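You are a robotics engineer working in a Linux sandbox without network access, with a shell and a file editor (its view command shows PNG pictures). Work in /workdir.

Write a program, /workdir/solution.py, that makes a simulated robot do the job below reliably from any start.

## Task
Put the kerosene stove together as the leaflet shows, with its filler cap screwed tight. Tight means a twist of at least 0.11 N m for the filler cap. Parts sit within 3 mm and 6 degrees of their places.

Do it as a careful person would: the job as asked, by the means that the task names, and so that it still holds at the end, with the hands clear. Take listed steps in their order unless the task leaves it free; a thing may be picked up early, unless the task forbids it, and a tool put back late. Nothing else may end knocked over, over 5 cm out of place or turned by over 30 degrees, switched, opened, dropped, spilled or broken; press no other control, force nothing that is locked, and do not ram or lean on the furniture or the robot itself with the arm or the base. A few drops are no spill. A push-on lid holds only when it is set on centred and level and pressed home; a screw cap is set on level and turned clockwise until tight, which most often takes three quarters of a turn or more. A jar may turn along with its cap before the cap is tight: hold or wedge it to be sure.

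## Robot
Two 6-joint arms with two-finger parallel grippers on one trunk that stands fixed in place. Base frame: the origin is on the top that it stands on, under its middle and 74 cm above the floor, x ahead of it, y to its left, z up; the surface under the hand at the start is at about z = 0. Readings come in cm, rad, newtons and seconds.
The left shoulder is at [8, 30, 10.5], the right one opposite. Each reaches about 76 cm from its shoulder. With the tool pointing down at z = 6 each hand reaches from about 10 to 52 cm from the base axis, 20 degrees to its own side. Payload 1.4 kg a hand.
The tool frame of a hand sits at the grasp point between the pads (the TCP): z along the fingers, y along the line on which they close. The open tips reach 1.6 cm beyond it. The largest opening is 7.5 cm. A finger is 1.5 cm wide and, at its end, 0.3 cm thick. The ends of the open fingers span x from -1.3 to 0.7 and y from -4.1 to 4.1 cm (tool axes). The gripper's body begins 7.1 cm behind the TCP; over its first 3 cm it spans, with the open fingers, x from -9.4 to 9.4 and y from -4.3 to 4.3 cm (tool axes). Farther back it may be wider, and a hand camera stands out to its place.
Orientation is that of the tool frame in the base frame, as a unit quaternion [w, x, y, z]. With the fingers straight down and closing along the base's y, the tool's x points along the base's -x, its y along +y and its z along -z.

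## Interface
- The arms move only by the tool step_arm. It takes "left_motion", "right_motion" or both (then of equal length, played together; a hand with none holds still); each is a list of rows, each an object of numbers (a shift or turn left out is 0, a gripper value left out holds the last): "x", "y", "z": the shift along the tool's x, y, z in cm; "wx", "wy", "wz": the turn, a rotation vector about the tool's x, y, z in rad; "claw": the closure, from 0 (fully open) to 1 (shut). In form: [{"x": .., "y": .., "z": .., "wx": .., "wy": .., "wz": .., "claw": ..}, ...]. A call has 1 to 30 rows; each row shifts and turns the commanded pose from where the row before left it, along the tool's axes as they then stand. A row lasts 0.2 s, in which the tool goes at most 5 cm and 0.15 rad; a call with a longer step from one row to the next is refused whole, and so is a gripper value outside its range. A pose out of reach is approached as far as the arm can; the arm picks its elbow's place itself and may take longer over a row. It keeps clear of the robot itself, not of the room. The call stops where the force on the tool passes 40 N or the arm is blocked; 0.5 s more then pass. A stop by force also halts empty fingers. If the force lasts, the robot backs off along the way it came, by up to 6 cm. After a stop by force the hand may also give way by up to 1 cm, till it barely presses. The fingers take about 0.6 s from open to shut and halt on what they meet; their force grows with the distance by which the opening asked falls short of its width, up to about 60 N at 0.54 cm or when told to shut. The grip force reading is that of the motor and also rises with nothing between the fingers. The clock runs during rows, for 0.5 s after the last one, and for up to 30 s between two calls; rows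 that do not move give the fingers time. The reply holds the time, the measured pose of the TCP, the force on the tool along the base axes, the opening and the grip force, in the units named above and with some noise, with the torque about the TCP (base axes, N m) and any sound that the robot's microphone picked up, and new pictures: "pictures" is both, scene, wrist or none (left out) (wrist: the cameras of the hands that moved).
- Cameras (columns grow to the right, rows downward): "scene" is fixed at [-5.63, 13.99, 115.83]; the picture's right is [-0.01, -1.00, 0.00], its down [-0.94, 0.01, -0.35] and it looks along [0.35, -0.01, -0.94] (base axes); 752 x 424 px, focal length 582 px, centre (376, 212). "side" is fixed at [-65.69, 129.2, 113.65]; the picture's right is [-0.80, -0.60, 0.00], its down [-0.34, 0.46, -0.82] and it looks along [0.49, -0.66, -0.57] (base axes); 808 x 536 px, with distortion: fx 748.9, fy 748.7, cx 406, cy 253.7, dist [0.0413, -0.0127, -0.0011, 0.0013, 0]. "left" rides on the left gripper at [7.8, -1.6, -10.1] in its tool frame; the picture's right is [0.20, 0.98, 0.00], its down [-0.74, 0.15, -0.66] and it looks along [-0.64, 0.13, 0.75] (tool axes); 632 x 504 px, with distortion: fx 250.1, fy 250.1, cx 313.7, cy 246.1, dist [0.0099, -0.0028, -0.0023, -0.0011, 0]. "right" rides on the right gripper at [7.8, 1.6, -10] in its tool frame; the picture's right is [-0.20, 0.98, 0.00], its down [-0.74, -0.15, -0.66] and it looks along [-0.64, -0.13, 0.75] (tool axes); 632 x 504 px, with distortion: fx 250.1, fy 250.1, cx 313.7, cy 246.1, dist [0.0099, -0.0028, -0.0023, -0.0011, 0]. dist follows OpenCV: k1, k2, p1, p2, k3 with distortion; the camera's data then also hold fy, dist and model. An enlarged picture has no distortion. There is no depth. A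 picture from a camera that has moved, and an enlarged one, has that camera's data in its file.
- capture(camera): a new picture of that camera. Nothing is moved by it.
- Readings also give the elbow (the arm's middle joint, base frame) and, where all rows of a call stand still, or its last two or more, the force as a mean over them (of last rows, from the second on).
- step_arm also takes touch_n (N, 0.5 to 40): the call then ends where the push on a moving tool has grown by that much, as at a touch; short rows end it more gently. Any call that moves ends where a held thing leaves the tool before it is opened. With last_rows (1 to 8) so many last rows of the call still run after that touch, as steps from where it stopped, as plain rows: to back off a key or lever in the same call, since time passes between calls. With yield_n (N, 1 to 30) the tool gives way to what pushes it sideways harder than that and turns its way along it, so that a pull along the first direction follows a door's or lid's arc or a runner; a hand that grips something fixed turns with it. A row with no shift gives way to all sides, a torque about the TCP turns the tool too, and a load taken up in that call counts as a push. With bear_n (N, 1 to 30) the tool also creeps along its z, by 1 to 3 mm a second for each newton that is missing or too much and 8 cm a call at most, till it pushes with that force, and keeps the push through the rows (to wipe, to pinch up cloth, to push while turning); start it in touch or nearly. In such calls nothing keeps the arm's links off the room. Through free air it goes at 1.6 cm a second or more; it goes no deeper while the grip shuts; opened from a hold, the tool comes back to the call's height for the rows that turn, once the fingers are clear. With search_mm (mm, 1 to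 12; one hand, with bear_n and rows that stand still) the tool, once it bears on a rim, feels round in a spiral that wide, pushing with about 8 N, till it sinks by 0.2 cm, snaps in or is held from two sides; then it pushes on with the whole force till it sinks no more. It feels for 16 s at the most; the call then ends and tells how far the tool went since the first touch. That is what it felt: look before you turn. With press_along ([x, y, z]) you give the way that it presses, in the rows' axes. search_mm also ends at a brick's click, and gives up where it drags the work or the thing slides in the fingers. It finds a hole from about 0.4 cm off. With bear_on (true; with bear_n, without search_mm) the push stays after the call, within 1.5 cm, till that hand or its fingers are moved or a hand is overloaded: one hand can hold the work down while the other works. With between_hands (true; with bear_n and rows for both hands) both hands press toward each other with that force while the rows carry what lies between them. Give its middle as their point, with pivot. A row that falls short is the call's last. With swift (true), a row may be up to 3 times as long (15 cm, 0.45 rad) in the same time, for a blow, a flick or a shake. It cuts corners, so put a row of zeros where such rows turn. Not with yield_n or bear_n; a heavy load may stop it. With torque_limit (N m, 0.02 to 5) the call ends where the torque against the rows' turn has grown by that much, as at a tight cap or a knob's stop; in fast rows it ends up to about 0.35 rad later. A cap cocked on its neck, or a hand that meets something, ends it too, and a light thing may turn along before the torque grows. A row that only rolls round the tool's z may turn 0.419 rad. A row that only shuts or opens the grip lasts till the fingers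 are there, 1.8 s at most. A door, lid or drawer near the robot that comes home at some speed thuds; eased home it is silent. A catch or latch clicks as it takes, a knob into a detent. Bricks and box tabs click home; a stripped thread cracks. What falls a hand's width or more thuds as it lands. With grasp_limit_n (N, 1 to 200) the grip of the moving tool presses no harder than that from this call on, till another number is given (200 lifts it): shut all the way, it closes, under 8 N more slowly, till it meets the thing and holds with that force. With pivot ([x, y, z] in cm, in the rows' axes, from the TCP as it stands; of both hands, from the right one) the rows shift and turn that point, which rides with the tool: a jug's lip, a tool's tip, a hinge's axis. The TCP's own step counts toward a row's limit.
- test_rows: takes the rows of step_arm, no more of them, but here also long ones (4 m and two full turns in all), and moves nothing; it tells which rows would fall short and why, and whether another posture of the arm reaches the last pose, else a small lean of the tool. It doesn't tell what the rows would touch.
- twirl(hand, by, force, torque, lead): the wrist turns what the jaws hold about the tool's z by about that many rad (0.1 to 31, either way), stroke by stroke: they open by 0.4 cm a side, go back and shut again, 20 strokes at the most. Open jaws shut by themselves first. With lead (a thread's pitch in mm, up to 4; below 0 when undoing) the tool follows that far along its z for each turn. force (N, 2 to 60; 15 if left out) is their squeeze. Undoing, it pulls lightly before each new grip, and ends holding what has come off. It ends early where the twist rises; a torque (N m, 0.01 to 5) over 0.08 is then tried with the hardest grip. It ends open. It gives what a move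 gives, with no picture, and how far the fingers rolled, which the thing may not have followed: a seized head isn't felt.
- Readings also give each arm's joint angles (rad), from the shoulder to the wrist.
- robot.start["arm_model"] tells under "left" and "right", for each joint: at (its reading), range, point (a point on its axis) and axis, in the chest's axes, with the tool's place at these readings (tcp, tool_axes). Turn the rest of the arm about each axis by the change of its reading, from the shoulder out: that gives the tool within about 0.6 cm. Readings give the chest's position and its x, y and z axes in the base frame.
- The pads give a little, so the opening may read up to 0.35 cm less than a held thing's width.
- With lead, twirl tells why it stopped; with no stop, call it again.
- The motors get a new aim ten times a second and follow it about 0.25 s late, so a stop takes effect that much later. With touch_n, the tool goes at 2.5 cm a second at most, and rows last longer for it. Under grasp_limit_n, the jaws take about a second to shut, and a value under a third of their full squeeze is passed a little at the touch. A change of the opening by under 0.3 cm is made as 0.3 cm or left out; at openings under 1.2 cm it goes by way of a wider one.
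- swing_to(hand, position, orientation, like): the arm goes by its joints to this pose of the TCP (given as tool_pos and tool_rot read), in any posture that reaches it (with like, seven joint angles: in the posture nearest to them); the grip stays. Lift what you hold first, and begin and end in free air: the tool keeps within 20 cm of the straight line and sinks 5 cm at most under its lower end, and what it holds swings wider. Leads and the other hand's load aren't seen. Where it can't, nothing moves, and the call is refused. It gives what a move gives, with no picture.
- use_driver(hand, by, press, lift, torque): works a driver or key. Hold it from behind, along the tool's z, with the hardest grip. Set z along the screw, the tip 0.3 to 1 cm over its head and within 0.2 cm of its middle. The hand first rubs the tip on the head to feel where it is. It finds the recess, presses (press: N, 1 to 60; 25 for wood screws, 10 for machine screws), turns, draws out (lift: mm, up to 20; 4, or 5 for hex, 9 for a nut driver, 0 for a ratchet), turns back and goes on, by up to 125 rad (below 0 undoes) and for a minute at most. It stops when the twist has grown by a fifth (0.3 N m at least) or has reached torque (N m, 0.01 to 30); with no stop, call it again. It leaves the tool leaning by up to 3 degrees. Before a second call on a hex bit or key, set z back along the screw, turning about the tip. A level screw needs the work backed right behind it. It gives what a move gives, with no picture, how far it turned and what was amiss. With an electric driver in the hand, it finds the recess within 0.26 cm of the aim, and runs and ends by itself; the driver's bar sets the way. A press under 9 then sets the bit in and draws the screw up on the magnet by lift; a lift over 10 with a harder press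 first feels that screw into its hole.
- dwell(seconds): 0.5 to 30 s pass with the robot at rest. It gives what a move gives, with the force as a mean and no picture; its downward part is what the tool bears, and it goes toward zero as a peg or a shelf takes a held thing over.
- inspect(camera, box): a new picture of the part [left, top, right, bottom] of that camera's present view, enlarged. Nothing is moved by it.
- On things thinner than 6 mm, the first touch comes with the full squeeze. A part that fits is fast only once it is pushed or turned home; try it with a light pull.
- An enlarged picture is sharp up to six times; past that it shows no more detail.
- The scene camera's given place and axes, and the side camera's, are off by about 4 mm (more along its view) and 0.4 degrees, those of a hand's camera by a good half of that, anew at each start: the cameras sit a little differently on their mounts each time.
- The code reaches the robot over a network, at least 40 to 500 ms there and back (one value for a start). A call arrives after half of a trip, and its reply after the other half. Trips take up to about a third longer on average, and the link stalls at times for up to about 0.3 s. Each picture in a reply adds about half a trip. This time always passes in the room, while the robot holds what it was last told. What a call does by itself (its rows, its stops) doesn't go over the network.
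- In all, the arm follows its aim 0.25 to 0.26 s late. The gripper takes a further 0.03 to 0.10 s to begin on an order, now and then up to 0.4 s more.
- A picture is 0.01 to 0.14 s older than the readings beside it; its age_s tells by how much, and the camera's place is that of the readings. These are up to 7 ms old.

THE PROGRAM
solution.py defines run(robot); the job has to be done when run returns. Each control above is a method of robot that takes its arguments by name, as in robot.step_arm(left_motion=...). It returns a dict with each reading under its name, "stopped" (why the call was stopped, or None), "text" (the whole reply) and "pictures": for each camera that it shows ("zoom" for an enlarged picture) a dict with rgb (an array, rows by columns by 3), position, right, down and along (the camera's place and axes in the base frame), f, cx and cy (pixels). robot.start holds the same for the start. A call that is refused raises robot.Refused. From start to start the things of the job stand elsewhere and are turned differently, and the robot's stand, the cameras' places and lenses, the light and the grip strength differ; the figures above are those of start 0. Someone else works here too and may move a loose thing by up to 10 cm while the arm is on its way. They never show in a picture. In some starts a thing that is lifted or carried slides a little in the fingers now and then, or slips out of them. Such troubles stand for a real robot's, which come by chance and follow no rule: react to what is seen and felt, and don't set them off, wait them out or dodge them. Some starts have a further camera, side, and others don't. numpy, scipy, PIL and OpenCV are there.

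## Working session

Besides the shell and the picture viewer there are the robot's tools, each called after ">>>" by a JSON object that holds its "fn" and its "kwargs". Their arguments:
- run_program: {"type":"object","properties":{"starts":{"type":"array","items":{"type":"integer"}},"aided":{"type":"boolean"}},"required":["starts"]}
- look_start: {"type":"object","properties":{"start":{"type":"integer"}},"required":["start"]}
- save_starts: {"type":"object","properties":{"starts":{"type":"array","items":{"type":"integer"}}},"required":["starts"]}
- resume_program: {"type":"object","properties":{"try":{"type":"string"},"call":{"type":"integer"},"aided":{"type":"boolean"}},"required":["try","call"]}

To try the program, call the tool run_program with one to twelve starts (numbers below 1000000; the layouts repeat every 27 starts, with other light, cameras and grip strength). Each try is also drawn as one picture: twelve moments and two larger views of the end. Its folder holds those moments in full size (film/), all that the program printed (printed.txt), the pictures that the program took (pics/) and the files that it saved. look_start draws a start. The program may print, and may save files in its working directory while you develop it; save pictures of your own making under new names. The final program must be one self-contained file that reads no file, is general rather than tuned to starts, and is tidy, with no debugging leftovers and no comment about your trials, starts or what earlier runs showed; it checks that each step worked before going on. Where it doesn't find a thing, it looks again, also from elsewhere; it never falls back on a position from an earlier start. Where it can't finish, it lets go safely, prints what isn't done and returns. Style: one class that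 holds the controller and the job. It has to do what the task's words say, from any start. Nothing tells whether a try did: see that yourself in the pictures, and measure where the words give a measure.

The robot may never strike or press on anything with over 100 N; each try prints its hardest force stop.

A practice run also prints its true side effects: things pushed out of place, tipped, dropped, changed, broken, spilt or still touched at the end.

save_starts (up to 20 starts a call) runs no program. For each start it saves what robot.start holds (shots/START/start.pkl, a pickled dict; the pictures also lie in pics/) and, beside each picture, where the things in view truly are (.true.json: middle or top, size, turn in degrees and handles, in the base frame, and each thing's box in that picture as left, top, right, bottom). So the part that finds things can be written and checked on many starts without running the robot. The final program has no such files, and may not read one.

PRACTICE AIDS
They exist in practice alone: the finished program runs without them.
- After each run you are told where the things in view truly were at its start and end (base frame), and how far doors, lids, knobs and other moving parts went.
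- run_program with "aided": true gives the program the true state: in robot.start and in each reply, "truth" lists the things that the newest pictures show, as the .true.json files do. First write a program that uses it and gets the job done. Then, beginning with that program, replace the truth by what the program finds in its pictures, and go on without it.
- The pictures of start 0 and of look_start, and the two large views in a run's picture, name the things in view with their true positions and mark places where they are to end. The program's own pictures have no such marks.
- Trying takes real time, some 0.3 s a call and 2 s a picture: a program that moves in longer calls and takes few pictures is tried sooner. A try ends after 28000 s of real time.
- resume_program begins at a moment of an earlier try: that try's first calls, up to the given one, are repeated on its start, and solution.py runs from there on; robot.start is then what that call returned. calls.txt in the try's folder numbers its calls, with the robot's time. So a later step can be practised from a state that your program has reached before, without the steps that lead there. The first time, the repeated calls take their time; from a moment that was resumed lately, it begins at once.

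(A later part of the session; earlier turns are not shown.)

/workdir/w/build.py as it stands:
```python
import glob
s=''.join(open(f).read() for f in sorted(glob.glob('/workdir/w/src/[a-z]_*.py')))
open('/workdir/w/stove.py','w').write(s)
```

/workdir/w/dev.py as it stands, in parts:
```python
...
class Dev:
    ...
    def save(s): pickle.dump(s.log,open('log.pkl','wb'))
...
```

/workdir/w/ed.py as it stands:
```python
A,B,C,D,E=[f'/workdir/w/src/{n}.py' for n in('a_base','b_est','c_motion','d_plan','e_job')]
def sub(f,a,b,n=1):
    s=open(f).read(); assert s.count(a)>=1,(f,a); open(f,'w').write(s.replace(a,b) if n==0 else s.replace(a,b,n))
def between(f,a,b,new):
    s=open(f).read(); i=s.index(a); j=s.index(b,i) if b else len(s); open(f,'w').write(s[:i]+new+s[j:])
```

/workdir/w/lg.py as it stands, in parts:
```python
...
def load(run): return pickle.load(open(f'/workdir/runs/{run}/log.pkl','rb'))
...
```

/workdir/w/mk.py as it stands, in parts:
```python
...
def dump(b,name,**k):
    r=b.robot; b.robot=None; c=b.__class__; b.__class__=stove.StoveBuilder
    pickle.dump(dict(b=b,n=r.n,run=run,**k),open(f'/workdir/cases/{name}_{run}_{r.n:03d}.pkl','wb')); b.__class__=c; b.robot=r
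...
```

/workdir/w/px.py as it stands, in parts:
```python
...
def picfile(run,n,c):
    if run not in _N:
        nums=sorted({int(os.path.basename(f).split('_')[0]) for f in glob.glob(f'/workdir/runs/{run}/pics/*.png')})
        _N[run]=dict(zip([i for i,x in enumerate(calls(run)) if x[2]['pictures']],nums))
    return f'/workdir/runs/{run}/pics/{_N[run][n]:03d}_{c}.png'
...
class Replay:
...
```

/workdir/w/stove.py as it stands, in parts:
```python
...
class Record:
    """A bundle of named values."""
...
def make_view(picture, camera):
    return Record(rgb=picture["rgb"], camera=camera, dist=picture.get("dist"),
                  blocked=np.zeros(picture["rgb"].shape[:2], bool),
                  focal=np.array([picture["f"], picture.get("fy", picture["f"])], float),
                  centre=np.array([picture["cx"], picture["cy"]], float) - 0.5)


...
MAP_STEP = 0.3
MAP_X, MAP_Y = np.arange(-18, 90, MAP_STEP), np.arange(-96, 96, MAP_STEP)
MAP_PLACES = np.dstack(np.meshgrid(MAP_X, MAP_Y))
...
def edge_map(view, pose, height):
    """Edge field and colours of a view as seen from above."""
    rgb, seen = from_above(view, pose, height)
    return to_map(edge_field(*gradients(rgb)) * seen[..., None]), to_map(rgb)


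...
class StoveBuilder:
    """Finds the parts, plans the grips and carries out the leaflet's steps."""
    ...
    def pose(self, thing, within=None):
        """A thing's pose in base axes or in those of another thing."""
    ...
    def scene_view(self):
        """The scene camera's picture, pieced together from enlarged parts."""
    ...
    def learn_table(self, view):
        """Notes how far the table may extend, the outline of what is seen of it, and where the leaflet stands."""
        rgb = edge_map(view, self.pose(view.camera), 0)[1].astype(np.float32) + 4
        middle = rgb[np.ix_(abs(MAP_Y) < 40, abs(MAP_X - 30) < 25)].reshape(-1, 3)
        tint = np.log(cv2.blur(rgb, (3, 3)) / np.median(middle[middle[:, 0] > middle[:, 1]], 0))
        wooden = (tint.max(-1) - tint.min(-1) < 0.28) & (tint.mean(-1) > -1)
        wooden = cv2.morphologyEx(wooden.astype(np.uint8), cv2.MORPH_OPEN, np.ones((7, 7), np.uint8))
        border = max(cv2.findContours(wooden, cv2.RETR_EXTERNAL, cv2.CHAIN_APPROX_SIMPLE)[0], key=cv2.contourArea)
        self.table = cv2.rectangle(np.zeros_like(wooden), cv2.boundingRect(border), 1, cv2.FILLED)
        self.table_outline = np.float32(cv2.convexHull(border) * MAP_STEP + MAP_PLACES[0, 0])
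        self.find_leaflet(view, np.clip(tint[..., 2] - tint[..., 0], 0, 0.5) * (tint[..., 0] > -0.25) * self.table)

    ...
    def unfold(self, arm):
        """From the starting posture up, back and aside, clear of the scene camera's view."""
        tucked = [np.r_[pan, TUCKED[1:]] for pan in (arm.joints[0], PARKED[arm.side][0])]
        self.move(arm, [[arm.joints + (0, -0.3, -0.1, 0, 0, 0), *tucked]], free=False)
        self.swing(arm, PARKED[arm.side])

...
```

```bash
cd /workdir/w; grep "choose support\|find support\|SEEK\|=====" ../runs/036_start143/log.txt | cut -c1-110 | head -34; ls ../shots | head -50 | tr '\n' ' '; python3 - <<'E'
import json,glob
for f in glob.glob('/workdir/shots/8/pics/*scene*.true.json')+glob.glob('/workdir/shots/8/pics/*side*.true.json'):
    T=json.load(open(f)); T=T if isinstance(T,list) else T['things']
    print([(t['name'],t['centre']) for t in T if 'rest' in t['name'] or 'cap' in t['name'] or 'ring' in t['name']])
E
ls ../runs/036_start143/pics | head -12 | tr '\n' ' '; cat pv.py
```

```text
[14]   choose support 0.33
[14]   find support False
[14]   choose support 0.33
[14]   find support False
[14]   choose support 0.33
[14]   find support False
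[40]   choose support 0.32
[40]   find support False
[40]   choose support 0.32
[40]   find support False
[40]   choose support 0.32
[40]   find support False
[42] SEEK support [ 9. 48.  0.] [ 4.91 12.   23.72]
[42]   choose support 0.62
[44] SEEK support [ 9.78 47.07  1.88] [11.92 -6.61 23.63]
[44]   choose support 0.69
[48] SEEK support [  3. -18.   0.] [ 9.38 -6.31 20.77]
[48]   choose support 0.48
[52] SEEK support [12. 42.  0.] [ 3.95  6.3  24.7 ]
[52]   choose support 0.37
[56] SEEK support [ 45. -27.   0.] [ -1.59 -12.08  19.65]
[56]   choose support 0.25
[58] SEEK support [ 12. -36.   0.] [-9.37 -9.49 17.8 ]
[58]   choose support 0.25
[61] SEEK support [48. 18.  0.] [-3.09 -0.94 29.97]
[61]   choose support 0.35
[64] SEEK support [45. -6.  0.] [ 3.97 -6.12 25.71]
[64]   choose support 0.23
[68] SEEK support [21. 45.  0.] [-6.36  6.78 19.83]
[68]   choose support 0.31
[70] SEEK support [9. 3. 0.] [-3.94 -0.25 22.46]
[70]   choose support 0.41
[75] SEEK support [  0. -30.   0.] [-9.1  -1.61 23.63]
[75]   choose support 0.25
0 1 10 11 12 13 14 15 16 17 18 19 2 20 21 22 23 24 25 26 27 28 29 3 30 31 32 33 34 35 36 37 38 39 4 5 6 7 8 9 []
[]
000_left.json 000_left.png 000_right.json 000_right.png 000_scene.json 000_scene.png 000_side.json 000_side.png 007_scene.json 007_scene.png 008_zoom.json 008_zoom.png import sys,cv2,numpy as np
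from px import *
run=sys.argv[1]; L=calls(run); ims=[]
for n in map(int,sys.argv[2:]):
    for c in L[n][2]['pictures']:
        im=cv2.imread(picfile(run,n,c)); im=cv2.resize(im,(632,504)); cv2.putText(im,f'{n} {c}',(5,20),0,.7,(0,0,255),2); ims.append(im)
while len(ims)%3: ims.append(ims[0]*0)
cv2.imwrite('/tmp/m.png',np.vstack([np.hstack(ims[i:i+3]) for i in range(0,len(ims),3)]))
```

```bash
cd /workdir/w; grep -A1 "SEEK" ../runs/035_start116/log.txt | head -0; grep "choose support\|find support\|SEEK" ../runs/035_start116/log.txt | cut -c1-110 | head -12; python3 - <<'E'
from PIL import Image
from px import *
m=Image.new('RGB',(1504,424+504))
m.paste(Image.open('/workdir/runs/036_start143/pics/007_scene.png'),(0,0))
import glob
m.paste(Image.open(sorted(glob.glob('/workdir/runs/035_start116/pics/*_scene.png'))[1]),(752,0))
m.paste(Image.open(picfile('036_start143',42,'left')),(0,424))
m.paste(Image.open('/workdir/runs/036_start143/pics/000_side.png'),(680,424))
m.save('/tmp/m.png')
E
```

```text
[14]   choose support 0.82
[14]   find support [-0.    0.    0.04 16.85 62.01  0.  ]
[14]   choose support 0.81
[14]   find support [-0.    0.    0.01 16.43 67.32  0.  ]
[14]   choose support 0.23
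[14]   find support False
[40]   choose support 0.3
[40]   find support False
[42] SEEK support [ 3. 45.  0.] [ 0.05 16.34 23.61]
[42]   choose support 0.68
[44] SEEK support [ 9.49 47.89  1.88] [12.43  2.65 14.98]
[44]   choose support 0.84
```

View /tmp/m.png

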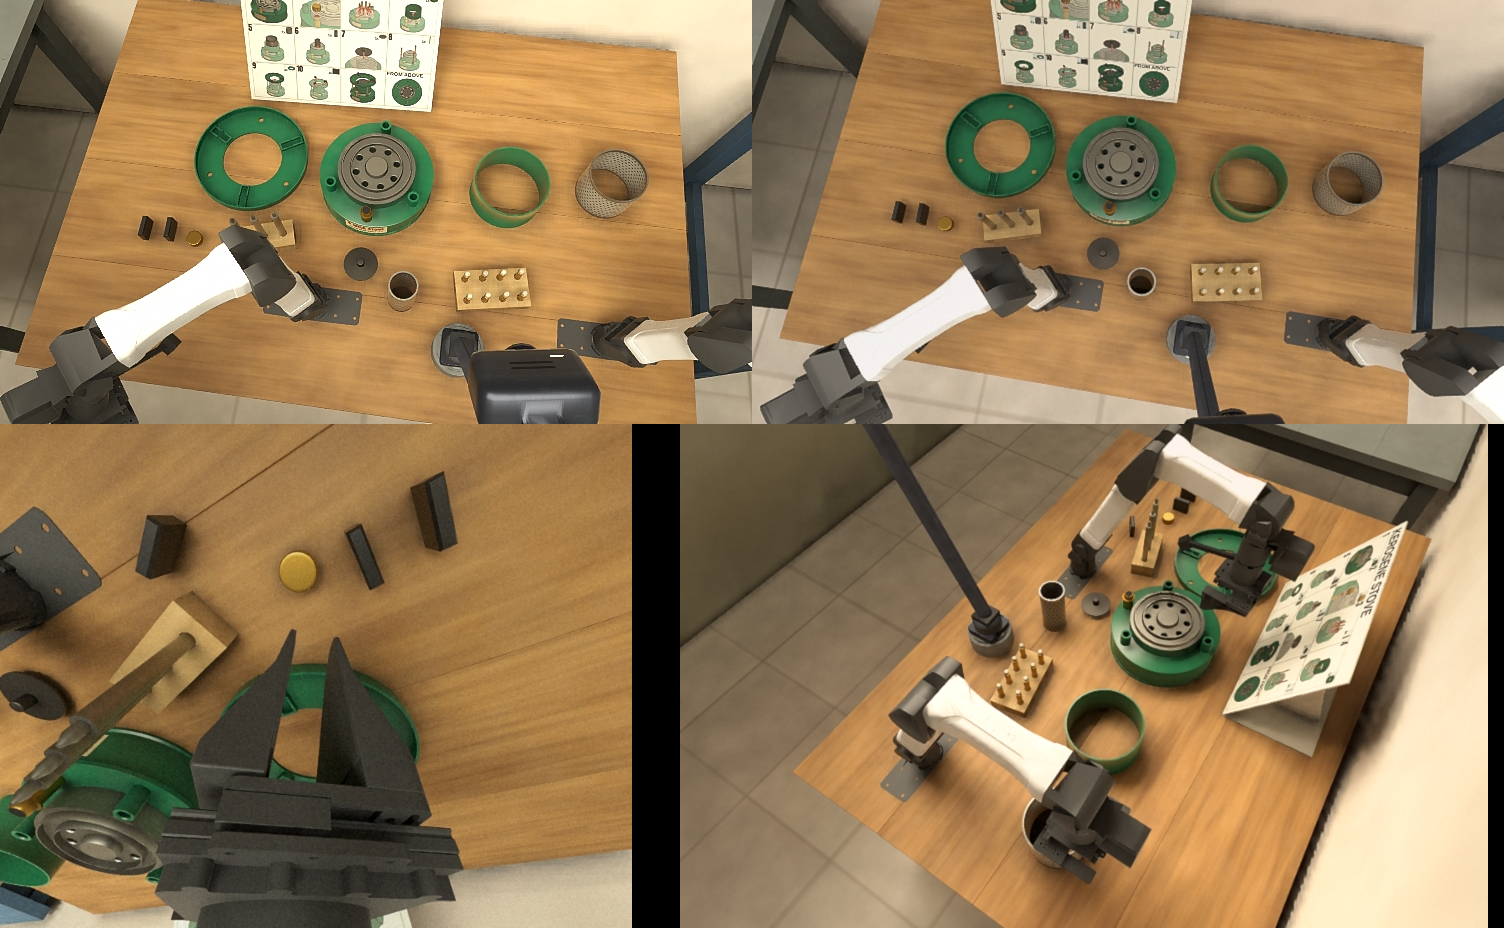

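```bash
cd /workdir/w; cat > t104.py <<'E'
import sys,io,contextlib,pickle,os
from stove import *
from px import Replay,End
os.makedirs('/tmp/tab',exist_ok=True)
for run in sys.argv[1:]:
    with contextlib.redirect_stdout(io.StringIO()):
        b=StoveBuilder(Replay(run))
        for arm in b.arms: b.unfold(arm)
        view=b.scene_view()
    b.robot=None; pickle.dump((b,view),open(f'/tmp/tab/{run}.pkl','wb'))
E
python3 t104.py $(cd ../runs; ls -d 035_* 036_*); cat > t105.py <<'E'
import sys,io,contextlib,pickle,glob
from stove import *
from PIL import Image
tiles=[]
for f in sorted(glob.glob('/tmp/tab/*.pkl')):
    b,view=pickle.load(open(f,'rb'))
    with contextlib.redirect_stdout(io.StringIO()): b.learn_table(view)
    rgb=edge_map(view,b.pose(view.camera),0)[1].astype(np.float32)+4
    middle = rgb[np.ix_(abs(MAP_Y) < 40, abs(MAP_X - 30) < 25)].reshape(-1, 3)
    tint = np.log(cv2.blur(rgb, (3, 3)) / np.median(middle[middle[:, 0] > middle[:, 1]], 0))
    wooden = (tint.max(-1) - tint.min(-1) < 0.28) & (tint.mean(-1) > -1)
    wooden = cv2.morphologyEx(wooden.astype(np.uint8), cv2.MORPH_OPEN, np.ones((7, 7), np.uint8))
    im=np.clip(rgb,0,255).astype(np.uint8); im[wooden>0,2]=255
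    cv2.polylines(im,[((b.table_outline-MAP_PLACES[0,0])/MAP_STEP).round().astype(np.int32)],True,(255,0,0),3)
    im=np.ascontiguousarray(cv2.resize(im.transpose(1,0,2)[::-1,::-1],(300,170),interpolation=cv2.INTER_AREA)); cv2.putText(im,f[-7:-4],(2,14),0,.5,(255,255,0)); tiles.append(im)
while len(tiles)%5: tiles.append(0*im)
Image.fromarray(np.vstack([np.hstack(tiles[i:i+5]) for i in range(0,len(tiles),5)])).save('/tmp/m.png')
print(MAP_STEP,MAP_X[[0,-1]],MAP_Y[[0,-1]])
E
python3 t105.py
```

```text
0.3 [-18.   89.7] [-96.   95.7]
```

View /tmp/m.png

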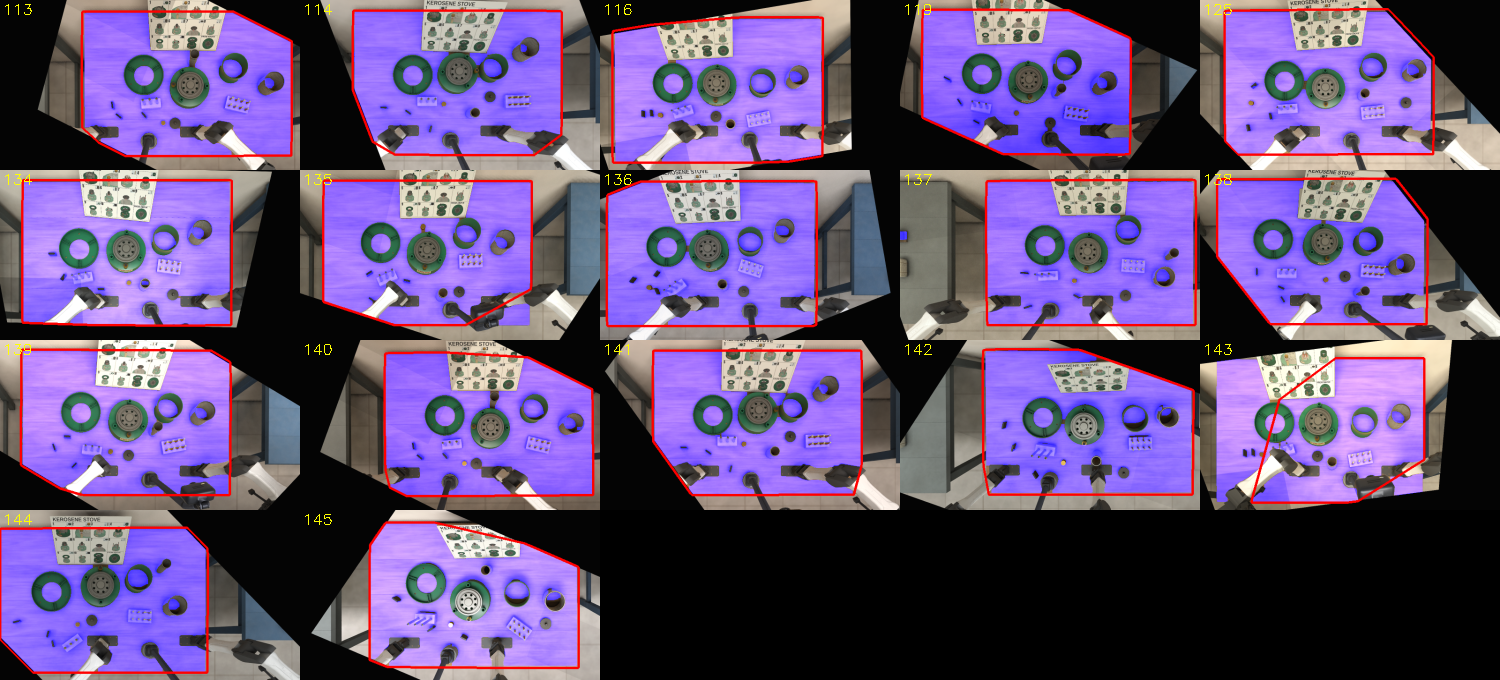

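```bash
cd /workdir/w; python3 - <<'E'
from ed import *
sub(B,'''        border = max(cv2.findContours(wooden, cv2.RETR_EXTERNAL, cv2.CHAIN_APPROX_SIMPLE)[0], key=cv2.contourArea)
        self.table = cv2.rectangle(np.zeros_like(wooden), cv2.boundingRect(border), 1, cv2.FILLED)
        self.table_outline = np.float32(cv2.convexHull(border) * MAP_STEP + MAP_PLACES[0, 0])
''','''        regions = cv2.connectedComponents(cv2.dilate(wooden, np.ones((31, 31), np.uint8)))[1]
        top = cv2.findNonZero(wooden * (regions == np.bincount(regions[wooden > 0]).argmax()))
        self.table = cv2.rectangle(np.zeros_like(wooden), cv2.boundingRect(top), 1, cv2.FILLED)
        self.table_outline = np.float32(cv2.convexHull(top) * MAP_STEP + MAP_PLACES[0, 0])
''')
E
python3 build.py; cat > t106.py <<'E'
import sys,io,contextlib,pickle,glob
from stove import *
def show(n,b):
    o=b.table_outline[:,0]; print(n,*o.min(0).round().astype(int),*np.ptp(o,axis=0).round().astype(int),'L',*b.pose(b.leaflet)[:2,3].round().astype(int),end=' | ')
for f in sorted(glob.glob('/tmp/tab/*.pkl')):
    b,view=pickle.load(open(f,'rb'))
    with contextlib.redirect_stdout(io.StringIO()): b.learn_table(view)
    show(f[-7:-4],b)
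for s in range(40):
    r=Record(start=pickle.load(open(f'../shots/{s}/start.pkl','rb')))
    with contextlib.redirect_stdout(io.StringIO()):
        b=StoveBuilder(r); b.learn_table(make_view(r.start['pictures']['scene'],b.scene))
    show(s,b)
E
python3 t106.py; echo; awk '/^\[55[0-9]\]/{f=1} f{print}' ../runs/036_start137/log.txt | grep "=====\|TROUBLE\|find\|SEEK\|choose\|seated" | cut -c1-125 | head -50
```

```text
113 -9 -91 92 134 L 58 -21 | 114 -9 -72 92 134 L 57 -2 | 116 -14 -47 92 135 L 52 32 | 119 -8 -52 92 134 L 62 26 | 125 -8 -54 92 134 L 59 13 | 134 -9 -52 92 134 L 59 21 | 135 -9 -52 92 134 L 59 11 | 136 -9 -43 92 134 L 56 27 | 137 -9 -94 92 134 L 61 -27 | 138 -8 -50 92 135 L 58 13 | 139 -9 -52 92 134 L 59 14 | 140 -9 -92 91 134 L 57 -22 | 141 -9 -72 92 134 L 57 -3 | 142 -8 -92 92 135 L 57 -28 | 143 -14 -48 92 134 L 53 30 | 144 -14 -37 92 133 L 55 38 | 145 -10 -82 92 134 L 60 -24 | 0 -6 -52 90 135 L 60 8 | 1 -8 -41 93 136 L 58 28 | 2 -9 -92 92 135 L 61 -27 | 3 -9 -48 92 134 L 57 9 | 4 -9 -53 92 134 L 59 12 | 5 -10 -93 92 134 L 57 -23 | 6 -10 -71 92 134 L 56 -2 | 7 -9 -91 92 134 L 56 -27 | 8 -14 -47 92 134 L 51 31 | 9 -13 -35 92 131 L 55 39 | 10 -9 -81 92 134 L 60 -24 | 11 -9 -52 92 134 L 60 26 | 12 -9 -41 92 134 L 60 25 | 13 -9 -72 92 134 L 59 -10 | 14 -9 -53 92 135 L 57 9 | 15 -9 -63 93 136 L 57 -2 | 16 -9 -42 92 133 L 61 30 | 17 -9 -51 91 134 L 60 10 | 18 -10 -93 92 134 L 58 -23 | 19 -18 -61 108 128 L 60 -3 | 20 -8 -52 92 134 L 60 1 | 21 -18 -43 91 135 L 48 26 | 22 -10 -82 93 135 L 58 -25 | 23 -18 -50 108 142 L 57 -8 | 24 -9 -72 92 135 L 57 -17 | 25 -8 -62 93 135 L 59 5 | 26 -10 -53 92 135 L 58 21 | 27 -9 -52 94 135 L 60 15 | 28 -10 -42 92 134 L 56 27 | 29 -9 -92 92 134 L 61 -27 | 30 -9 -46 92 135 L 57 13 | 31 -9 -52 93 135 L 59 14 | 32 -9 -93 92 134 L 58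 -23 | 33 -8 -73 93 136 L 57 -3 | 34 -10 -92 92 135 L 56 -28 | 35 -15 -47 93 135 L 51 31 | 36 -14 -37 92 132 L 55 38 | 37 -10 -83 93 135 L 60 -24 | 38 -8 -52 93 135 L 61 26 | 39 -9 -42 92 135 L 61 11 | 
[560] TROUBLE stopped in row 3 (right hand): the held thing left the tool; the commanded pose is now the measured one
[576]   choose support 0.6
[576]   find support [ -0.    -0.     0.86  24.95 -19.42   0.  ]
[576] ===== support right 35.11 tilt -0.8 w 4.3 t 972.2 RELAY [34.875 15.   ]
[579] TROUBLE the support is not where it was
[594]   choose support 0.65
[594]   find support [ 1.57 -0.11 -0.1  12.25 -1.22  0.57]
[594] ===== support left 21.56 tilt 1.55 w 4.3 t 1017.0 RELAY [33.    13.125]
[616] seated [-0.   -0.01 -0.    1.57  0.02 -1.3 ] felt -0.36 True
[616] ===== support left 13.42 tilt 0.85 w 4.3 t 1062.7 RELAY [12. -0.]
[644] seated [ 0.01  0.   -0.17  0.93 -2.83  0.08] felt -0.8 True
[644] ===== support right 5.64 tilt 0.75 w 4.3 t 1101.8 
[673] seated [ 0.17  0.06 -0.04  0.15 -0.29  0.45] felt -1.38 True
[673] TROUBLE there is no way to take the support to its place
[687]   choose support 0.7
[687]   find support [ 1.18  1.23  1.25  6.11 16.16  0.57]
[687] TROUBLE there is no way to take the support to its place
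[697]   choose support 0.7
[697]   find support [ 1.18  1.23  1.25  6.12 16.16  0.57]
[697] TROUBLE there is no way to take the support to its place
[710] SEEK support [ 6.12 16.16  0.23] [12.49  8.01 21.45]
[710]   choose support 0.75
[712] SEEK support [ 8.05 16.37  0.57] [-12.2    6.5   19.66]
[712]   choose support 0.75
[712] TROUBLE there is no way to take the support to its place
[727]   choose support 0.71
[727]   find support [ 1.18  1.23  1.25  6.08 16.15  0.57]
[727] TROUBLE there is no way to take the support to its place
[737]   choose support 0.69
[737]   find support [ 1.18  1.23  1.25  6.07 16.15  0.57]
```

```bash
cd /workdir/w; cat > t107.py <<'E'
import sys,io,contextlib,pickle,glob
from stove import *
from PIL import Image
tiles=[]
for s in (19,23,21):
    r=Record(start=pickle.load(open(f'../shots/{s}/start.pkl','rb')))
    with contextlib.redirect_stdout(io.StringIO()):
        b=StoveBuilder(r); view=make_view(r.start['pictures']['scene'],b.scene); b.learn_table(view)
    rgb=edge_map(view,b.pose(view.camera),0)[1].astype(np.float32)+4
    middle = rgb[np.ix_(abs(MAP_Y) < 40, abs(MAP_X - 30) < 25)].reshape(-1, 3)
    tint = np.log(cv2.blur(rgb, (3, 3)) / np.median(middle[middle[:, 0] > middle[:, 1]], 0))
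    wooden = (tint.max(-1) - tint.min(-1) < 0.28) & (tint.mean(-1) > -1)
    wooden = cv2.morphologyEx(wooden.astype(np.uint8), cv2.MORPH_OPEN, np.ones((7, 7), np.uint8))
    im=np.clip(rgb,0,255).astype(np.uint8); im[wooden>0,2]=255
    cv2.polylines(im,[((b.table_outline-MAP_PLACES[0,0])/MAP_STEP).round().astype(np.int32)],True,(255,0,0),2)
    im=np.ascontiguousarray(cv2.resize(im.transpose(1,0,2)[::-1,::-1],(480,270),interpolation=cv2.INTER_AREA)); tiles.append(np.vstack([im,cv2.resize(view.rgb,(480,270))]))
Image.fromarray(np.hstack(tiles)).save('/tmp/m.png')
E
python3 t107.py
```

```text
(no output)
```

View /tmp/m.png

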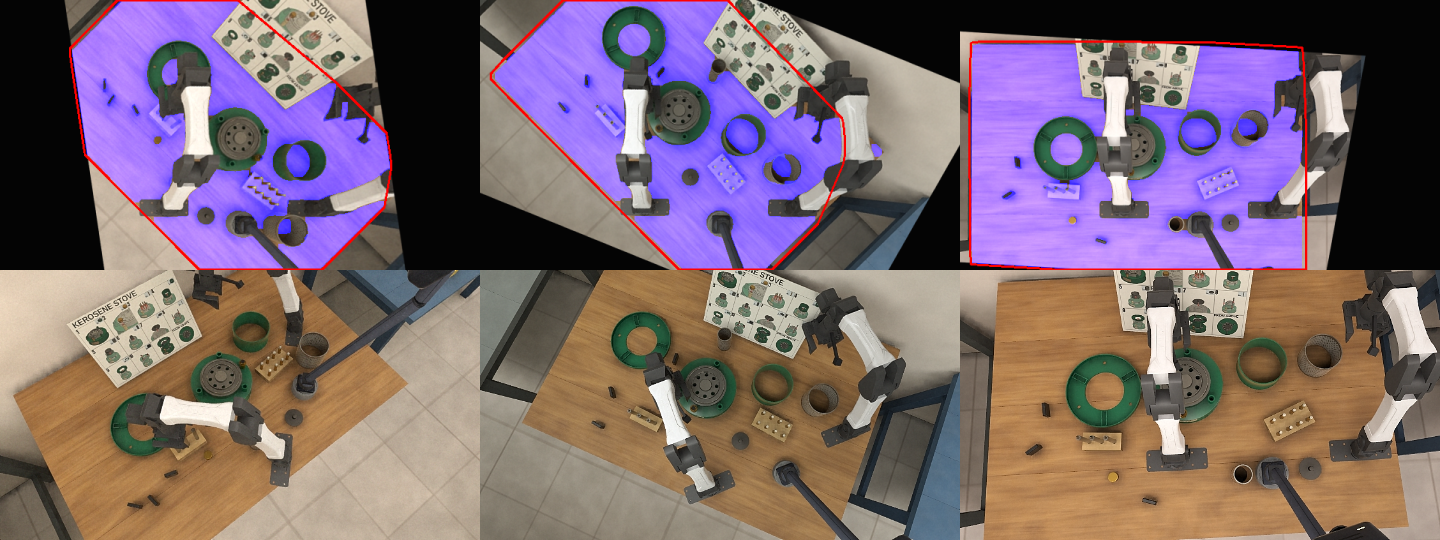

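```bash
cd /workdir/w; awk '/^\[55[0-9]\]/{f=1} f{print}' ../runs/036_start134/log.txt | grep "=====\|TROUBLE\|TEXT\|dip\|down\|seated\|WRIG" | cut -c1-260 | head -22; grep -B3 -A22 "SLIDE 2.0" ../runs/036_*/log.txt | grep "=====\|SLIDE\|see leg\|dip\|down\|WATCH" | cut -c13-150 | head
```

```text
[569] dip [-0.15 -0.09 -0.09 -1.29 -0.14 -0.87] F [1.0, -1.0, 1.6]
[570] dip [-0.15 -0.11 -0.09 -0.9   0.03 -0.26] F [-1.2, 0.0, 2.1]
[573] seated [-0.03 -0.04 -0.06 -0.1  -0.24  0.54] felt 0.26 True
[573] ===== support right 16.8 tilt 0.85 w 1.12 t 963.2 RELAY [21.  3.]
[580] TEXT step_arm right hand out of reach, approached as far as the arm can: row 1 (row 1: the arm would meet the other arm; short by 0.6 cm and 0.017 rad)
[580] TROUBLE out of reach
[596] ===== support right 18.96 tilt 0.95 w 1.12 t 1008.3 RELAY [21.  3.]
[599] TEXT step_arm right hand out of reach, approached as far as the arm can: row 21 (row 21: the arm would meet the other arm; short by 1.0 cm and 0.035 rad)
[599] TROUBLE out of reach
[615] ===== support right 21.25 tilt 0.75 w 1.12 t 1048.4 RELAY [21.  3.]
[627] dip [-0.14  0.04  0.02 -0.98 -2.62 -2.66] F [-1.0, -2.1, 3.7]
[630] seated [-0.01  0.   -0.06  1.08 -0.6   0.06] felt 2.66 True
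[630] ===== support left 5.47 tilt 0.65 w 4.3 t 1084.1 
[653] dip [-0.1  -0.11  0.01 -1.05 -0.44 -1.88] F [1.0, 0.0, 1.9]
[654] dip [-0.05 -0.09 -0.06 -2.37  0.15 -1.69] F [0.2, 0.4, 3.7]
[657] seated [-0.24  0.05  0.06  0.44  0.34  0.39] felt 1.69 True
start136/log.txt:[385]   SLIDE 2.0 0.91
start136/log.txt-[385]   see leg True share 0.73 shown 0.74 sur 1 rank 0 [ 0.33  0.04  0.   -0.62  3.05 -0.8 ]
start136/log.txt-[388]   SLIDE -0.0 1.0
start136/log.txt-[388]   see leg True share 0.68 shown 0.79 sur 2 rank 0 [ 0.07  0.01  0.01  0.09 -0.72 -0.95]
start136/log.txt-[390] WATCH [ -3.69 -23.56  14.53]
start136/log.txt-[391]   see leg True share 0.89 shown 0.66 sur 7 rank 0 [-0.36 -0.02 -0.02  0.08 -2.05  1.81]
start136/log.txt-[392]   see leg True share 0.86 shown 0.50 sur 4 rank 0 [-0.02  0.   -0.   -0.07 -0.52 -0.01]
```

```bash
cd /workdir/w; ls; wc -l src/*.py stove.py clean.py final_v1.py ../solution.py; cat build.py; cat strip.py; cat lint.py
```

```text
__pycache__
body_data.pkl
body_fit.pkl
bound.pkl
build.py
cams10.pkl
clean.py
cs.py
dbg.py
dev.py
dg.py
diag.json
diag_stub.py
dr.py
drop_stub.py
drops.txt
e1.py
e2.py
e3.py
ed.py
ef.py
ends.py
exp.py
final_v1.py
fits.pkl
fits2.pkl
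fits_012_start11.pkl
fits_012_start16.pkl
fits_012_start17.pkl
fits_012_start18.pkl
fits_012_start22.pkl
fits_012_start3.pkl
fits_012_start5.pkl
jb.py
kin.py
lay
lay_old
lg.py
lint.py
m0.png
m1.png
m2.png
mk.py
mk2.py
mk3.py
mk4.py
mont.py
moves.pkl
o1.txt
o2.txt
obs3.pkl
p1.py
p2.py
p3.py
p4.py
pv.py
px.py
resume_stub.py
rp.py
rs.py
s_body.py
s_geo.py
s_survey.py
seg.sh
sim.py
smoke.py
snap.py
solution_dev.py
solution_res.py
src
src_012
src_014
src_017
src_019
src_020
src_024
src_025
src_026
src_v1
stove.py
strip.py
sv.py
t1.py
t10.py
t100.py
t101.py
t102.py
t103.py
t104.py
t105.py
t106.py
t107.py
t11.py
t12.py
t13.py
t14.py
t15.py
t16.py
t17.py
t18.py
t19.py
t2.py
t20.py
t21.py
t22.py
t23.py
t24.py
t25.py
t26.py
t27.py
t28.py
t29.py
t3.py
t30.py
t31.py
t32.py
t33.py
t34.py
t35.py
t36.py
t37.py
t38.py
t39.py
t4.py
t40.py
t41.py
t42.py
t43.py
t44.py
t45.py
t46.py
t47.py
t48.py
t49.py
t5.py
t50.py
t51.py
t52.py
t53.py
t54.py
t55.py
t56.py
t57.py
t58.py
t59.py
t6.py
t60.py
t61.py
t62.py
t63.py
t64.py
t65.py
t66.py
t67.py
t68.py
t7.py
t70.py
t71.py
t72.py
t73.py
t74.py
t75.py
t76.py
t77.py
t78.py
t79.py
t8.py
t80.py
t81.py
t82.py
t83.py
t84.py
t85.py
t86.py
t87.py
t88.py
t89.py
t9.py
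t90.py
t91.py
t92.py
t93.py
t94.py
t95.py
t96.py
t97.py
t98.py
t99.py
tab.py
tb1.py
tb2.py
tb3.py
tb4.py
tb5.py
tp.pkl
tp2.pkl
tr.py
vis0.py
   768 src/a_base.py
   691 src/b_est.py
   157 src/c_motion.py
   263 src/d_plan.py
   498 src/e_job.py
  2377 stove.py
  2348 clean.py
  2314 final_v1.py
  2314 ../solution.py
 11730 total
import glob
s=''.join(open(f).read() for f in sorted(glob.glob('/workdir/w/src/[a-z]_*.py')))
open('/workdir/w/stove.py','w').write(s)
"""writes clean.py: stove.py without the log lines"""
import re
s=open('/workdir/w/stove.py').read()
s=re.sub(r"    def note\(self.*\n.*\n\n","",s)
L=[l for l in s.split('\n') if not re.match(r"\s*(if .*: )?self\.note\(",l) and 'fit.rank = rank' not in l and not l.strip().startswith('felt = ')]
s='\n'.join(L); assert 'note(' not in s
open('/workdir/w/clean.py','w').write(s); compile(s,'clean','exec'); print(len(L),'lines; longest',max(map(len,L)))
import ast,re,collections,builtins
src=open('clean.py').read(); t=ast.parse(src)
words=collections.Counter(re.findall(r'[A-Za-z_]\w*',re.sub(r'"""(.|\n)*?"""|#.*','',src)))
for n in ast.walk(t):
    if isinstance(n,(ast.FunctionDef,ast.ClassDef)) and words[n.name]<2: print('unused def',n.name)
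    if isinstance(n,ast.FunctionDef):
        st={x.id for x in ast.walk(n) if isinstance(x,ast.Name) and isinstance(x.ctx,ast.Store)}|{a.arg for a in n.args.args}
        ld={x.id for x in ast.walk(n) if isinstance(x,ast.Name) and isinstance(x.ctx,ast.Load)}
        if st-ld-{'_'}: print('unused local',n.name,st-ld-{'_'})
for n in t.body:
    for x in ast.walk(n) if isinstance(n,ast.Assign) else ():
        if isinstance(x,ast.Name) and isinstance(x.ctx,ast.Store) and words[x.id]<2: print('unused const',x.id)
    if isinstance(n,(ast.Import,ast.ImportFrom)):
        for a in n.names:
            if words[a.asname or a.name]<2: print('unused import',a.name)
allst={x.id for x in ast.walk(t) if isinstance(x,ast.Name) and isinstance(x.ctx,ast.Store)}|{x.arg for x in ast.walk(t) if isinstance(x,ast.arg)}|{x.name for x in ast.walk(t) if isinstance(x,(ast.FunctionDef,ast.ClassDef,ast.ExceptHandler))}|{a.asname or a.name for a in ast.walk(t) if isinstance(a,ast.alias)}|set(dir(builtins))
print('undefined',{x.id for x in ast.walk(t) if isinstance(x,ast.Name)}-allst)
loads={x.attr for x in ast.walk(t) if isinstance(x,ast.Attribute) and isinstance(x.ctx,ast.Load)}
stores={x.attr for x in ast.walk(t) if isinstance(x,ast.Attribute) and isinstance(x.ctx,ast.Store)}|{k.arg for c in ast.walk(t) if isinstance(c,ast.Call) and getattr(c.func,'id','')=='Record' for k in c.keywords if k.arg}
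print('unread attrs',stores-loads)
L=src.split('\n'); print(len(L),'lines; >120:',sum(len(l)>120 for l in L),'>130:',sum(len(l)>130 for l in L),'max',max(map(len,L)))
print([ (i+1,l.strip()) for i,l in enumerate(L) if 'print' in l or 'note' in l or 'open(' in l])
```

```bash
cd /workdir/w; python3 build.py; python3 strip.py; python3 lint.py; diff clean.py final_v1.py | head -300
```

```text
2350 lines; longest 120
unused def run
unused local doubt {'self'}
unused local rise {'self'}
unused local is_parked {'self'}
unused local is_gripping {'self'}
undefined set()
unread attrs set()
2350 lines; >120: 0 >130: 0 max 120
[(2335, 'print("Not in place: " + ", ".join(undone) if undone else "The stove is put together.")'), (2343, 'print(f"Stopped, as {trouble}.")')]
897c897
<         self.table = self.table_outline = None
---
>         self.table = None
1171c1171
<         """Notes how far the table may extend, the outline of what is seen of it, and where the leaflet stands."""
---
>         """Notes the colour and extent of the table, and where the leaflet stands."""
1177,1181c1177,1180
<         regions = cv2.connectedComponents(cv2.dilate(wooden, np.ones((31, 31), np.uint8)))[1]
<         top = cv2.findNonZero(wooden * (regions == np.bincount(regions[wooden > 0]).argmax()))
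<         self.table = cv2.rectangle(np.zeros_like(wooden), cv2.boundingRect(top), 1, cv2.FILLED)
<         self.table_outline = np.float32(cv2.convexHull(top) * MAP_STEP + MAP_PLACES[0, 0])
<         self.find_leaflet(view, np.clip(tint[..., 2] - tint[..., 0], 0, 0.5) * (tint[..., 0] > -0.25) * self.table)
---
>         left, top, width, height, _ = max(cv2.connectedComponentsWithStats(wooden)[2][1:], key=lambda patch: patch[-1])
>         self.table = np.zeros_like(wooden)
>         self.table[top:top + height, left:left + width] = 1
>         self.find_leaflet(view, np.clip(tint[..., 2], 0, 0.7) * (tint[..., 0] > -0.25) * self.table)
1184c1183
<         """The leaflet stands at the table's back; its foot is a straight border between paper and wood."""
---
>         """The leaflet's foot is a straight border between paper and wood, with wood at both ends."""
1196d1194
<             merit -= (self.table_outline @ polar(1, yaw)).max() - MAP_PLACES[::2, ::2] @ polar(1, yaw) > 50
1212,1215d1209
<     def inset(self, places):
<         """How far places lie within the table, as far as it has been seen."""
<         return np.array([cv2.pointPolygonTest(self.table_outline, place[:2].tolist(), True) for place in places])
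< 
1345c1339
<             if lean(pose) < 0.2 and length((apply(pose, middle) - apply(place, middle)) / (1, 1, 6)) < 0.9:
---
>             if lean(pose) < 0.2 and length((apply(pose, middle) - apply(place, middle)) / (1, 1, 3)) < 0.9:
1371,1383d1364
<     def see_slide(self, arm):
<         """A held leg's sides look the same however far it has slid, so its peg's dark tip is sought along its axis."""
<         view, leg, slides = self.hand_view(arm), arm.held, np.arange(-0.5, 3, 0.1)
<         heights = leg.shape.height - slides[:, None] + (-0.55, -0.4, -0.25, 0.05, 0.15, 0.25)
<         pixels = project(view, apply(self.pose(leg, view.camera), heights[..., None] * (0, 0, 1)))
<         light = np.log(pick_pixels(view.rgb, pixels) + 8.0).mean(-1)
<         steps = light[:, 3:].mean(1) - light[:, :3].max(1)
<         tip = (np.minimum(steps, 0.6) + 0.03 * slides).argmax()
<         if steps[tip] > 0.4 and slides[tip] > 0.5:
<             leg.base = leg.base @ shift(z=-slides[tip])
<             self.loosen(leg, SLID[1])
<             arm.grip = Record(**{**vars(arm.grip), "rough": True})
< 
1668,1671c1649
<         """A posture in which a free hand's camera sees a point well, so steeply, and not as these eyes did.
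< 
<         The hand keeps above the height of the things whose place is not known.
<         """
---
>         """A posture in which a free hand's camera sees a point well, so steeply, and not as these eyes did."""
1689,1692c1667
<         tools = tool_pose(stand, postures)
<         tops = [max(SOUGHT[thing.kind][0]) for thing in self.things if thing.kind in SOUGHT and thing.base is None]
<         costs += 2 * np.maximum(max(tops, default=0) + 4 - tools[:, 2, 3], 0)
<         costs += 6 * self.blindness(arm, tools, point, ignored)
---
>         costs += 6 * self.blindness(arm, tool_pose(stand, postures), point, ignored)
1773,1777c1748,1750
<         places = MAP_PLACES[::10, ::10].reshape(-1, 2)
<         room = self.free_room(things if len(things) == 1 else ())[::10, ::10].ravel()
<         room = np.minimum(room, self.inset(places) - 3)
<         room -= thing.shape.radius + 0.5 * thing.shape.height * thing.last.any()
<         places = places[room > 2]
---
>         room = self.free_room(things if len(things) == 1 else ())[::10, ::10]
>         room = room - thing.shape.radius - 0.5 * thing.shape.height * thing.last.any()
>         places = MAP_PLACES[::10, ::10][room > 2]
2053,2054d2025
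<         if job.thing.kind == "leg" and arm is job.arm and not job.grip.rough:
<             self.see_slide(arm)
2120c2091
<         lift = max(self.free_height(thing, self.above_seat(job, 0)), depth + 1.5) + 1.5 * (thing.kind == "leg")
---
>         lift = max(self.free_height(thing, self.above_seat(job, 0)), depth + 1.5)
2127c2098
<         small = thing.shape.radius < 2.5
---
>         small, delicate = thing.shape.radius < 2.5, depth and (job.grip.rough or thing.kind == "support")
2133d2103
<             delicate = depth and (arm.grip.rough or thing.kind == "support")
2137,2138d2106
<             if length(self.miss(thing, self.above_seat(job, 0, aside))[3:5]) > 0.7:
<                 raise Trouble(f"the {thing.kind} cannot be lined up as it is held")
2246,2249c2214
<         aside = PARKED[arm.side]
<         if arm.held:
<             postures = np.array([np.r_[share * aside[0], TUCKED[1:]] for share in np.linspace(0.35, -0.15, 6)])
<             aside = postures[np.minimum(self.inset(tool_pose(arm.stand, postures)[:, :3, 3]), 10).argmax()]
---
>         aside = np.r_[0.35 * PARKED[arm.side][0], TUCKED[1:]] if arm.held else PARKED[arm.side]
```

```bash
cd /workdir/w; cp clean.py final_v2.py; cp clean.py ../solution.py; sed -n 1,80p ../solution.py; sed -n 2230,2350p ../solution.py
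```

```text
"""Puts the kerosene stove together with two arms.

Every thing on the table is a known shape.  Its outline is matched to the edges in the
pictures, and one Kalman filter holds the poses of all things together with the errors
of the arms and cameras.  Lengths are in cm, angles in rad, poses are 4x4 matrices.
"""
from contextlib import suppress
from itertools import product

import cv2
import numpy as np
from scipy.optimize import linear_sum_assignment
from scipy.sparse.csgraph import dijkstra
from scipy.spatial.transform import Rotation

cv2.setNumThreads(1)


class Record:
    """A bundle of named values."""

    def __init__(self, **values):
        self.__dict__.update(values)


# ---------------------------------------------------------------- poses

def turn(axis, angle):
    """Turn about x, y or z (0, 1, 2); an array of angles gives an array of poses."""
    angle = np.asarray(angle, float)
    out = np.zeros(angle.shape + (4, 4))
    a, b = (axis + 1) % 3, (axis + 2) % 3
    out[..., axis, axis] = out[..., 3, 3] = 1
    out[..., a, a] = out[..., b, b] = np.cos(angle)
    out[..., b, a] = np.sin(angle)
    out[..., a, b] = -np.sin(angle)
    return out


def shift(x=0.0, y=0.0, z=0.0):
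    out = np.eye(4)
    out[:3, 3] = x, y, z
    return out


def planar(x, y, yaw=0.0, z=0.0):
    return shift(x, y, z) @ turn(2, yaw)


def inverse(pose):
    return np.linalg.inv(pose)


def to_pose(step):
    """Pose of a step given as rotation vector and shift."""
    out = shift(*step[3:])
    out[:3, :3] = Rotation.from_rotvec(step[:3]).as_matrix()
    return out


def to_step(pose):
    return np.concatenate([Rotation.from_matrix(pose[..., :3, :3]).as_rotvec(), pose[..., :3, 3]], -1)


def apply(pose, points):
    return np.asarray(points, float) @ np.swapaxes(pose[..., :3, :3], -1, -2) + (
        pose[..., None, :3, 3] if pose.ndim > 2 else pose[:3, 3])


def adjoint(pose):
    """Carries a small step from the pose's own axes into those it is given in."""
    out = np.zeros((6, 6))
    out[:3, :3] = out[3:, 3:] = pose[:3, :3]
    out[3:, :3] = np.cross(pose[:3, 3], pose[:3, :3].T).T
    return out


def rod_pose(foot, top):
    """A pose at one point whose z axis points at another; its x axis is level."""
    x, y, z = unit(top - foot)
        for thing in self.loose:
            thing.failures = 0

    def put_down(self, arm):
        """The last resort for a held part: lowers it as far as there is room and lets go of it."""
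        stand, joints = self.pose(arm.foot), self.true_joints(arm)
        postures = np.array([raised(stand, joints, -depth) for depth in np.arange(0, 35, 0.3)])
        clear = np.cumprod(self.gaps(arm, postures, self.in_hand(arm, arm.opening + 1), [arm.body, arm.held]) > 0.2)
        with suppress(Trouble):
            self.move(arm, [self.readings_for(arm, postures[:max(clear.sum(), 1)])], 0.4, free=False)
        self.set_fingers(arm, arm.opening + 1)
        self.lose(arm.held)
        arm.held = None

    def withdraw(self, arm):
        """Takes an arm out of the way; one that holds a part stays over the table."""
        aside = PARKED[arm.side]
        if arm.held:
            postures = np.array([np.r_[share * aside[0], TUCKED[1:]] for share in np.linspace(0.35, -0.15, 6)])
            aside = postures[np.minimum(self.inset(tool_pose(arm.stand, postures)[:, :3, 3]), 10).argmax()]
        for _ in range(3):
            with suppress(Trouble):
                self.lift(arm, 4)
            with suppress(Trouble):
                return self.travel(arm, aside + self.offsets(arm))

    def recover(self, trouble):
        """Draws the arms back, keeping what they still hold, and looks where things are now."""
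        for arm in self.arms:
            if self.is_parked(arm):
                continue
            self.hand_view(arm)
            arm.shunned.append(self.true_joints(arm))
            if arm.held and ("left the tool" in str(trouble) or not self.is_gripping(arm, arm.grip)):
                self.lose(arm.held)
                arm.held = None
            with suppress(Trouble):
                if not arm.held:
                    self.set_fingers(arm, arm.opening + 1.2)
                elif arm.held.failures < 4:
                    arm.held.failures += 1
                else:
                    self.put_down(arm)
            self.withdraw(arm)
        self.survey(trouble.suspect)

    # ------------------------------------------------------------ the job

    def leaflet_steps(self):
        """The leaflet's steps: the parts of each, and the seats that they go into."""
        middle = np.eye(4)
        return [([self.cap], [make_seat(self.tank, shift(*FILLER), NECK_TOP, CAP_LOOSE)]),
                (self.wicks, [make_seat(self.tank, shift(*at), BURNER_TOP, TANK_TOP) for at in WICK_HOLES]),
                ([self.drum], [make_seat(self.tank, middle, 9.41, BURNER_FLOOR)]),
                ([self.wide], [make_seat(self.tank, middle, 9.38, BURNER_FLOOR)]),
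                ([self.narrow], [make_seat(self.tank, middle, 9.64, BURNER_FLOOR)]),
                ([self.spreader], [make_seat(self.narrow, middle, 11.4, 10.35)]),
                (self.legs, [make_seat(self.tank, shift(*at), SOCKET_TOP, TANK_TOP) for at in SOCKETS]),
                ([self.plate], [make_seat(self.tank, middle, TANK_TOP + 14.9, TANK_TOP + 13.45)]),
                (self.supports, [make_seat(self.plate, slot, 1.26, 0.5) for slot in SLOTS])]

    def prepare(self):
        """Finds the things and learns the arms' errors."""
        for arm in self.arms:
            self.unfold(arm)
        self.survey()
        for arm in self.arms:
            with suppress(Trouble):
                self.calibrate(arm)
            self.park(arm)
        if not all(map(self.known, self.things)):
            self.survey()
        for thing in self.loose:
            if thing.base is None:
                self.seek(thing)

    def complete(self, parts, seats):
        """Carries out one of the leaflet's steps, and mends what goes wrong in it."""
        for _ in range(2 * len(parts) + 9):
            for thing in map(self.root, [seats[0].parent, *parts]):
                if not self.known(thing) and not self.seek(thing):
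                    raise Trouble(f"the {thing.kind} is nowhere to be seen")
            things = [part for part in parts if part.seat is None]
            if not things:
                return
            try:
                self.mount(things, self.free_seats(things[0]))
            except Trouble as trouble:
                self.recover(trouble)
        raise Trouble(f"the {parts[0].kind} could not be put in place")

    def finish(self):
        """Puts down what is still held, parks the arms and tells what is not done."""
        for arm in self.arms:
            for _ in range(3):
                with suppress(Trouble):
                    if arm.held:
                        arm.shunned.append(self.true_joints(arm))
                        self.mount([arm.held], [])
            with suppress(Trouble):
                if arm.held:
                    self.put_down(arm)
            if not self.is_parked(arm):
                self.withdraw(arm)
        undone = [part.kind for parts, _ in self.steps for part in parts if part.seat is None]
        print("Not in place: " + ", ".join(undone) if undone else "The stove is put together.")

    def build(self):
        try:
            self.prepare()
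            for parts, seats in self.steps:
                self.complete(parts, seats)
        except Trouble as trouble:
            print(f"Stopped, as {trouble}.")
        finally:
            self.finish()


def run(robot):
    StoveBuilder(robot).build()
```

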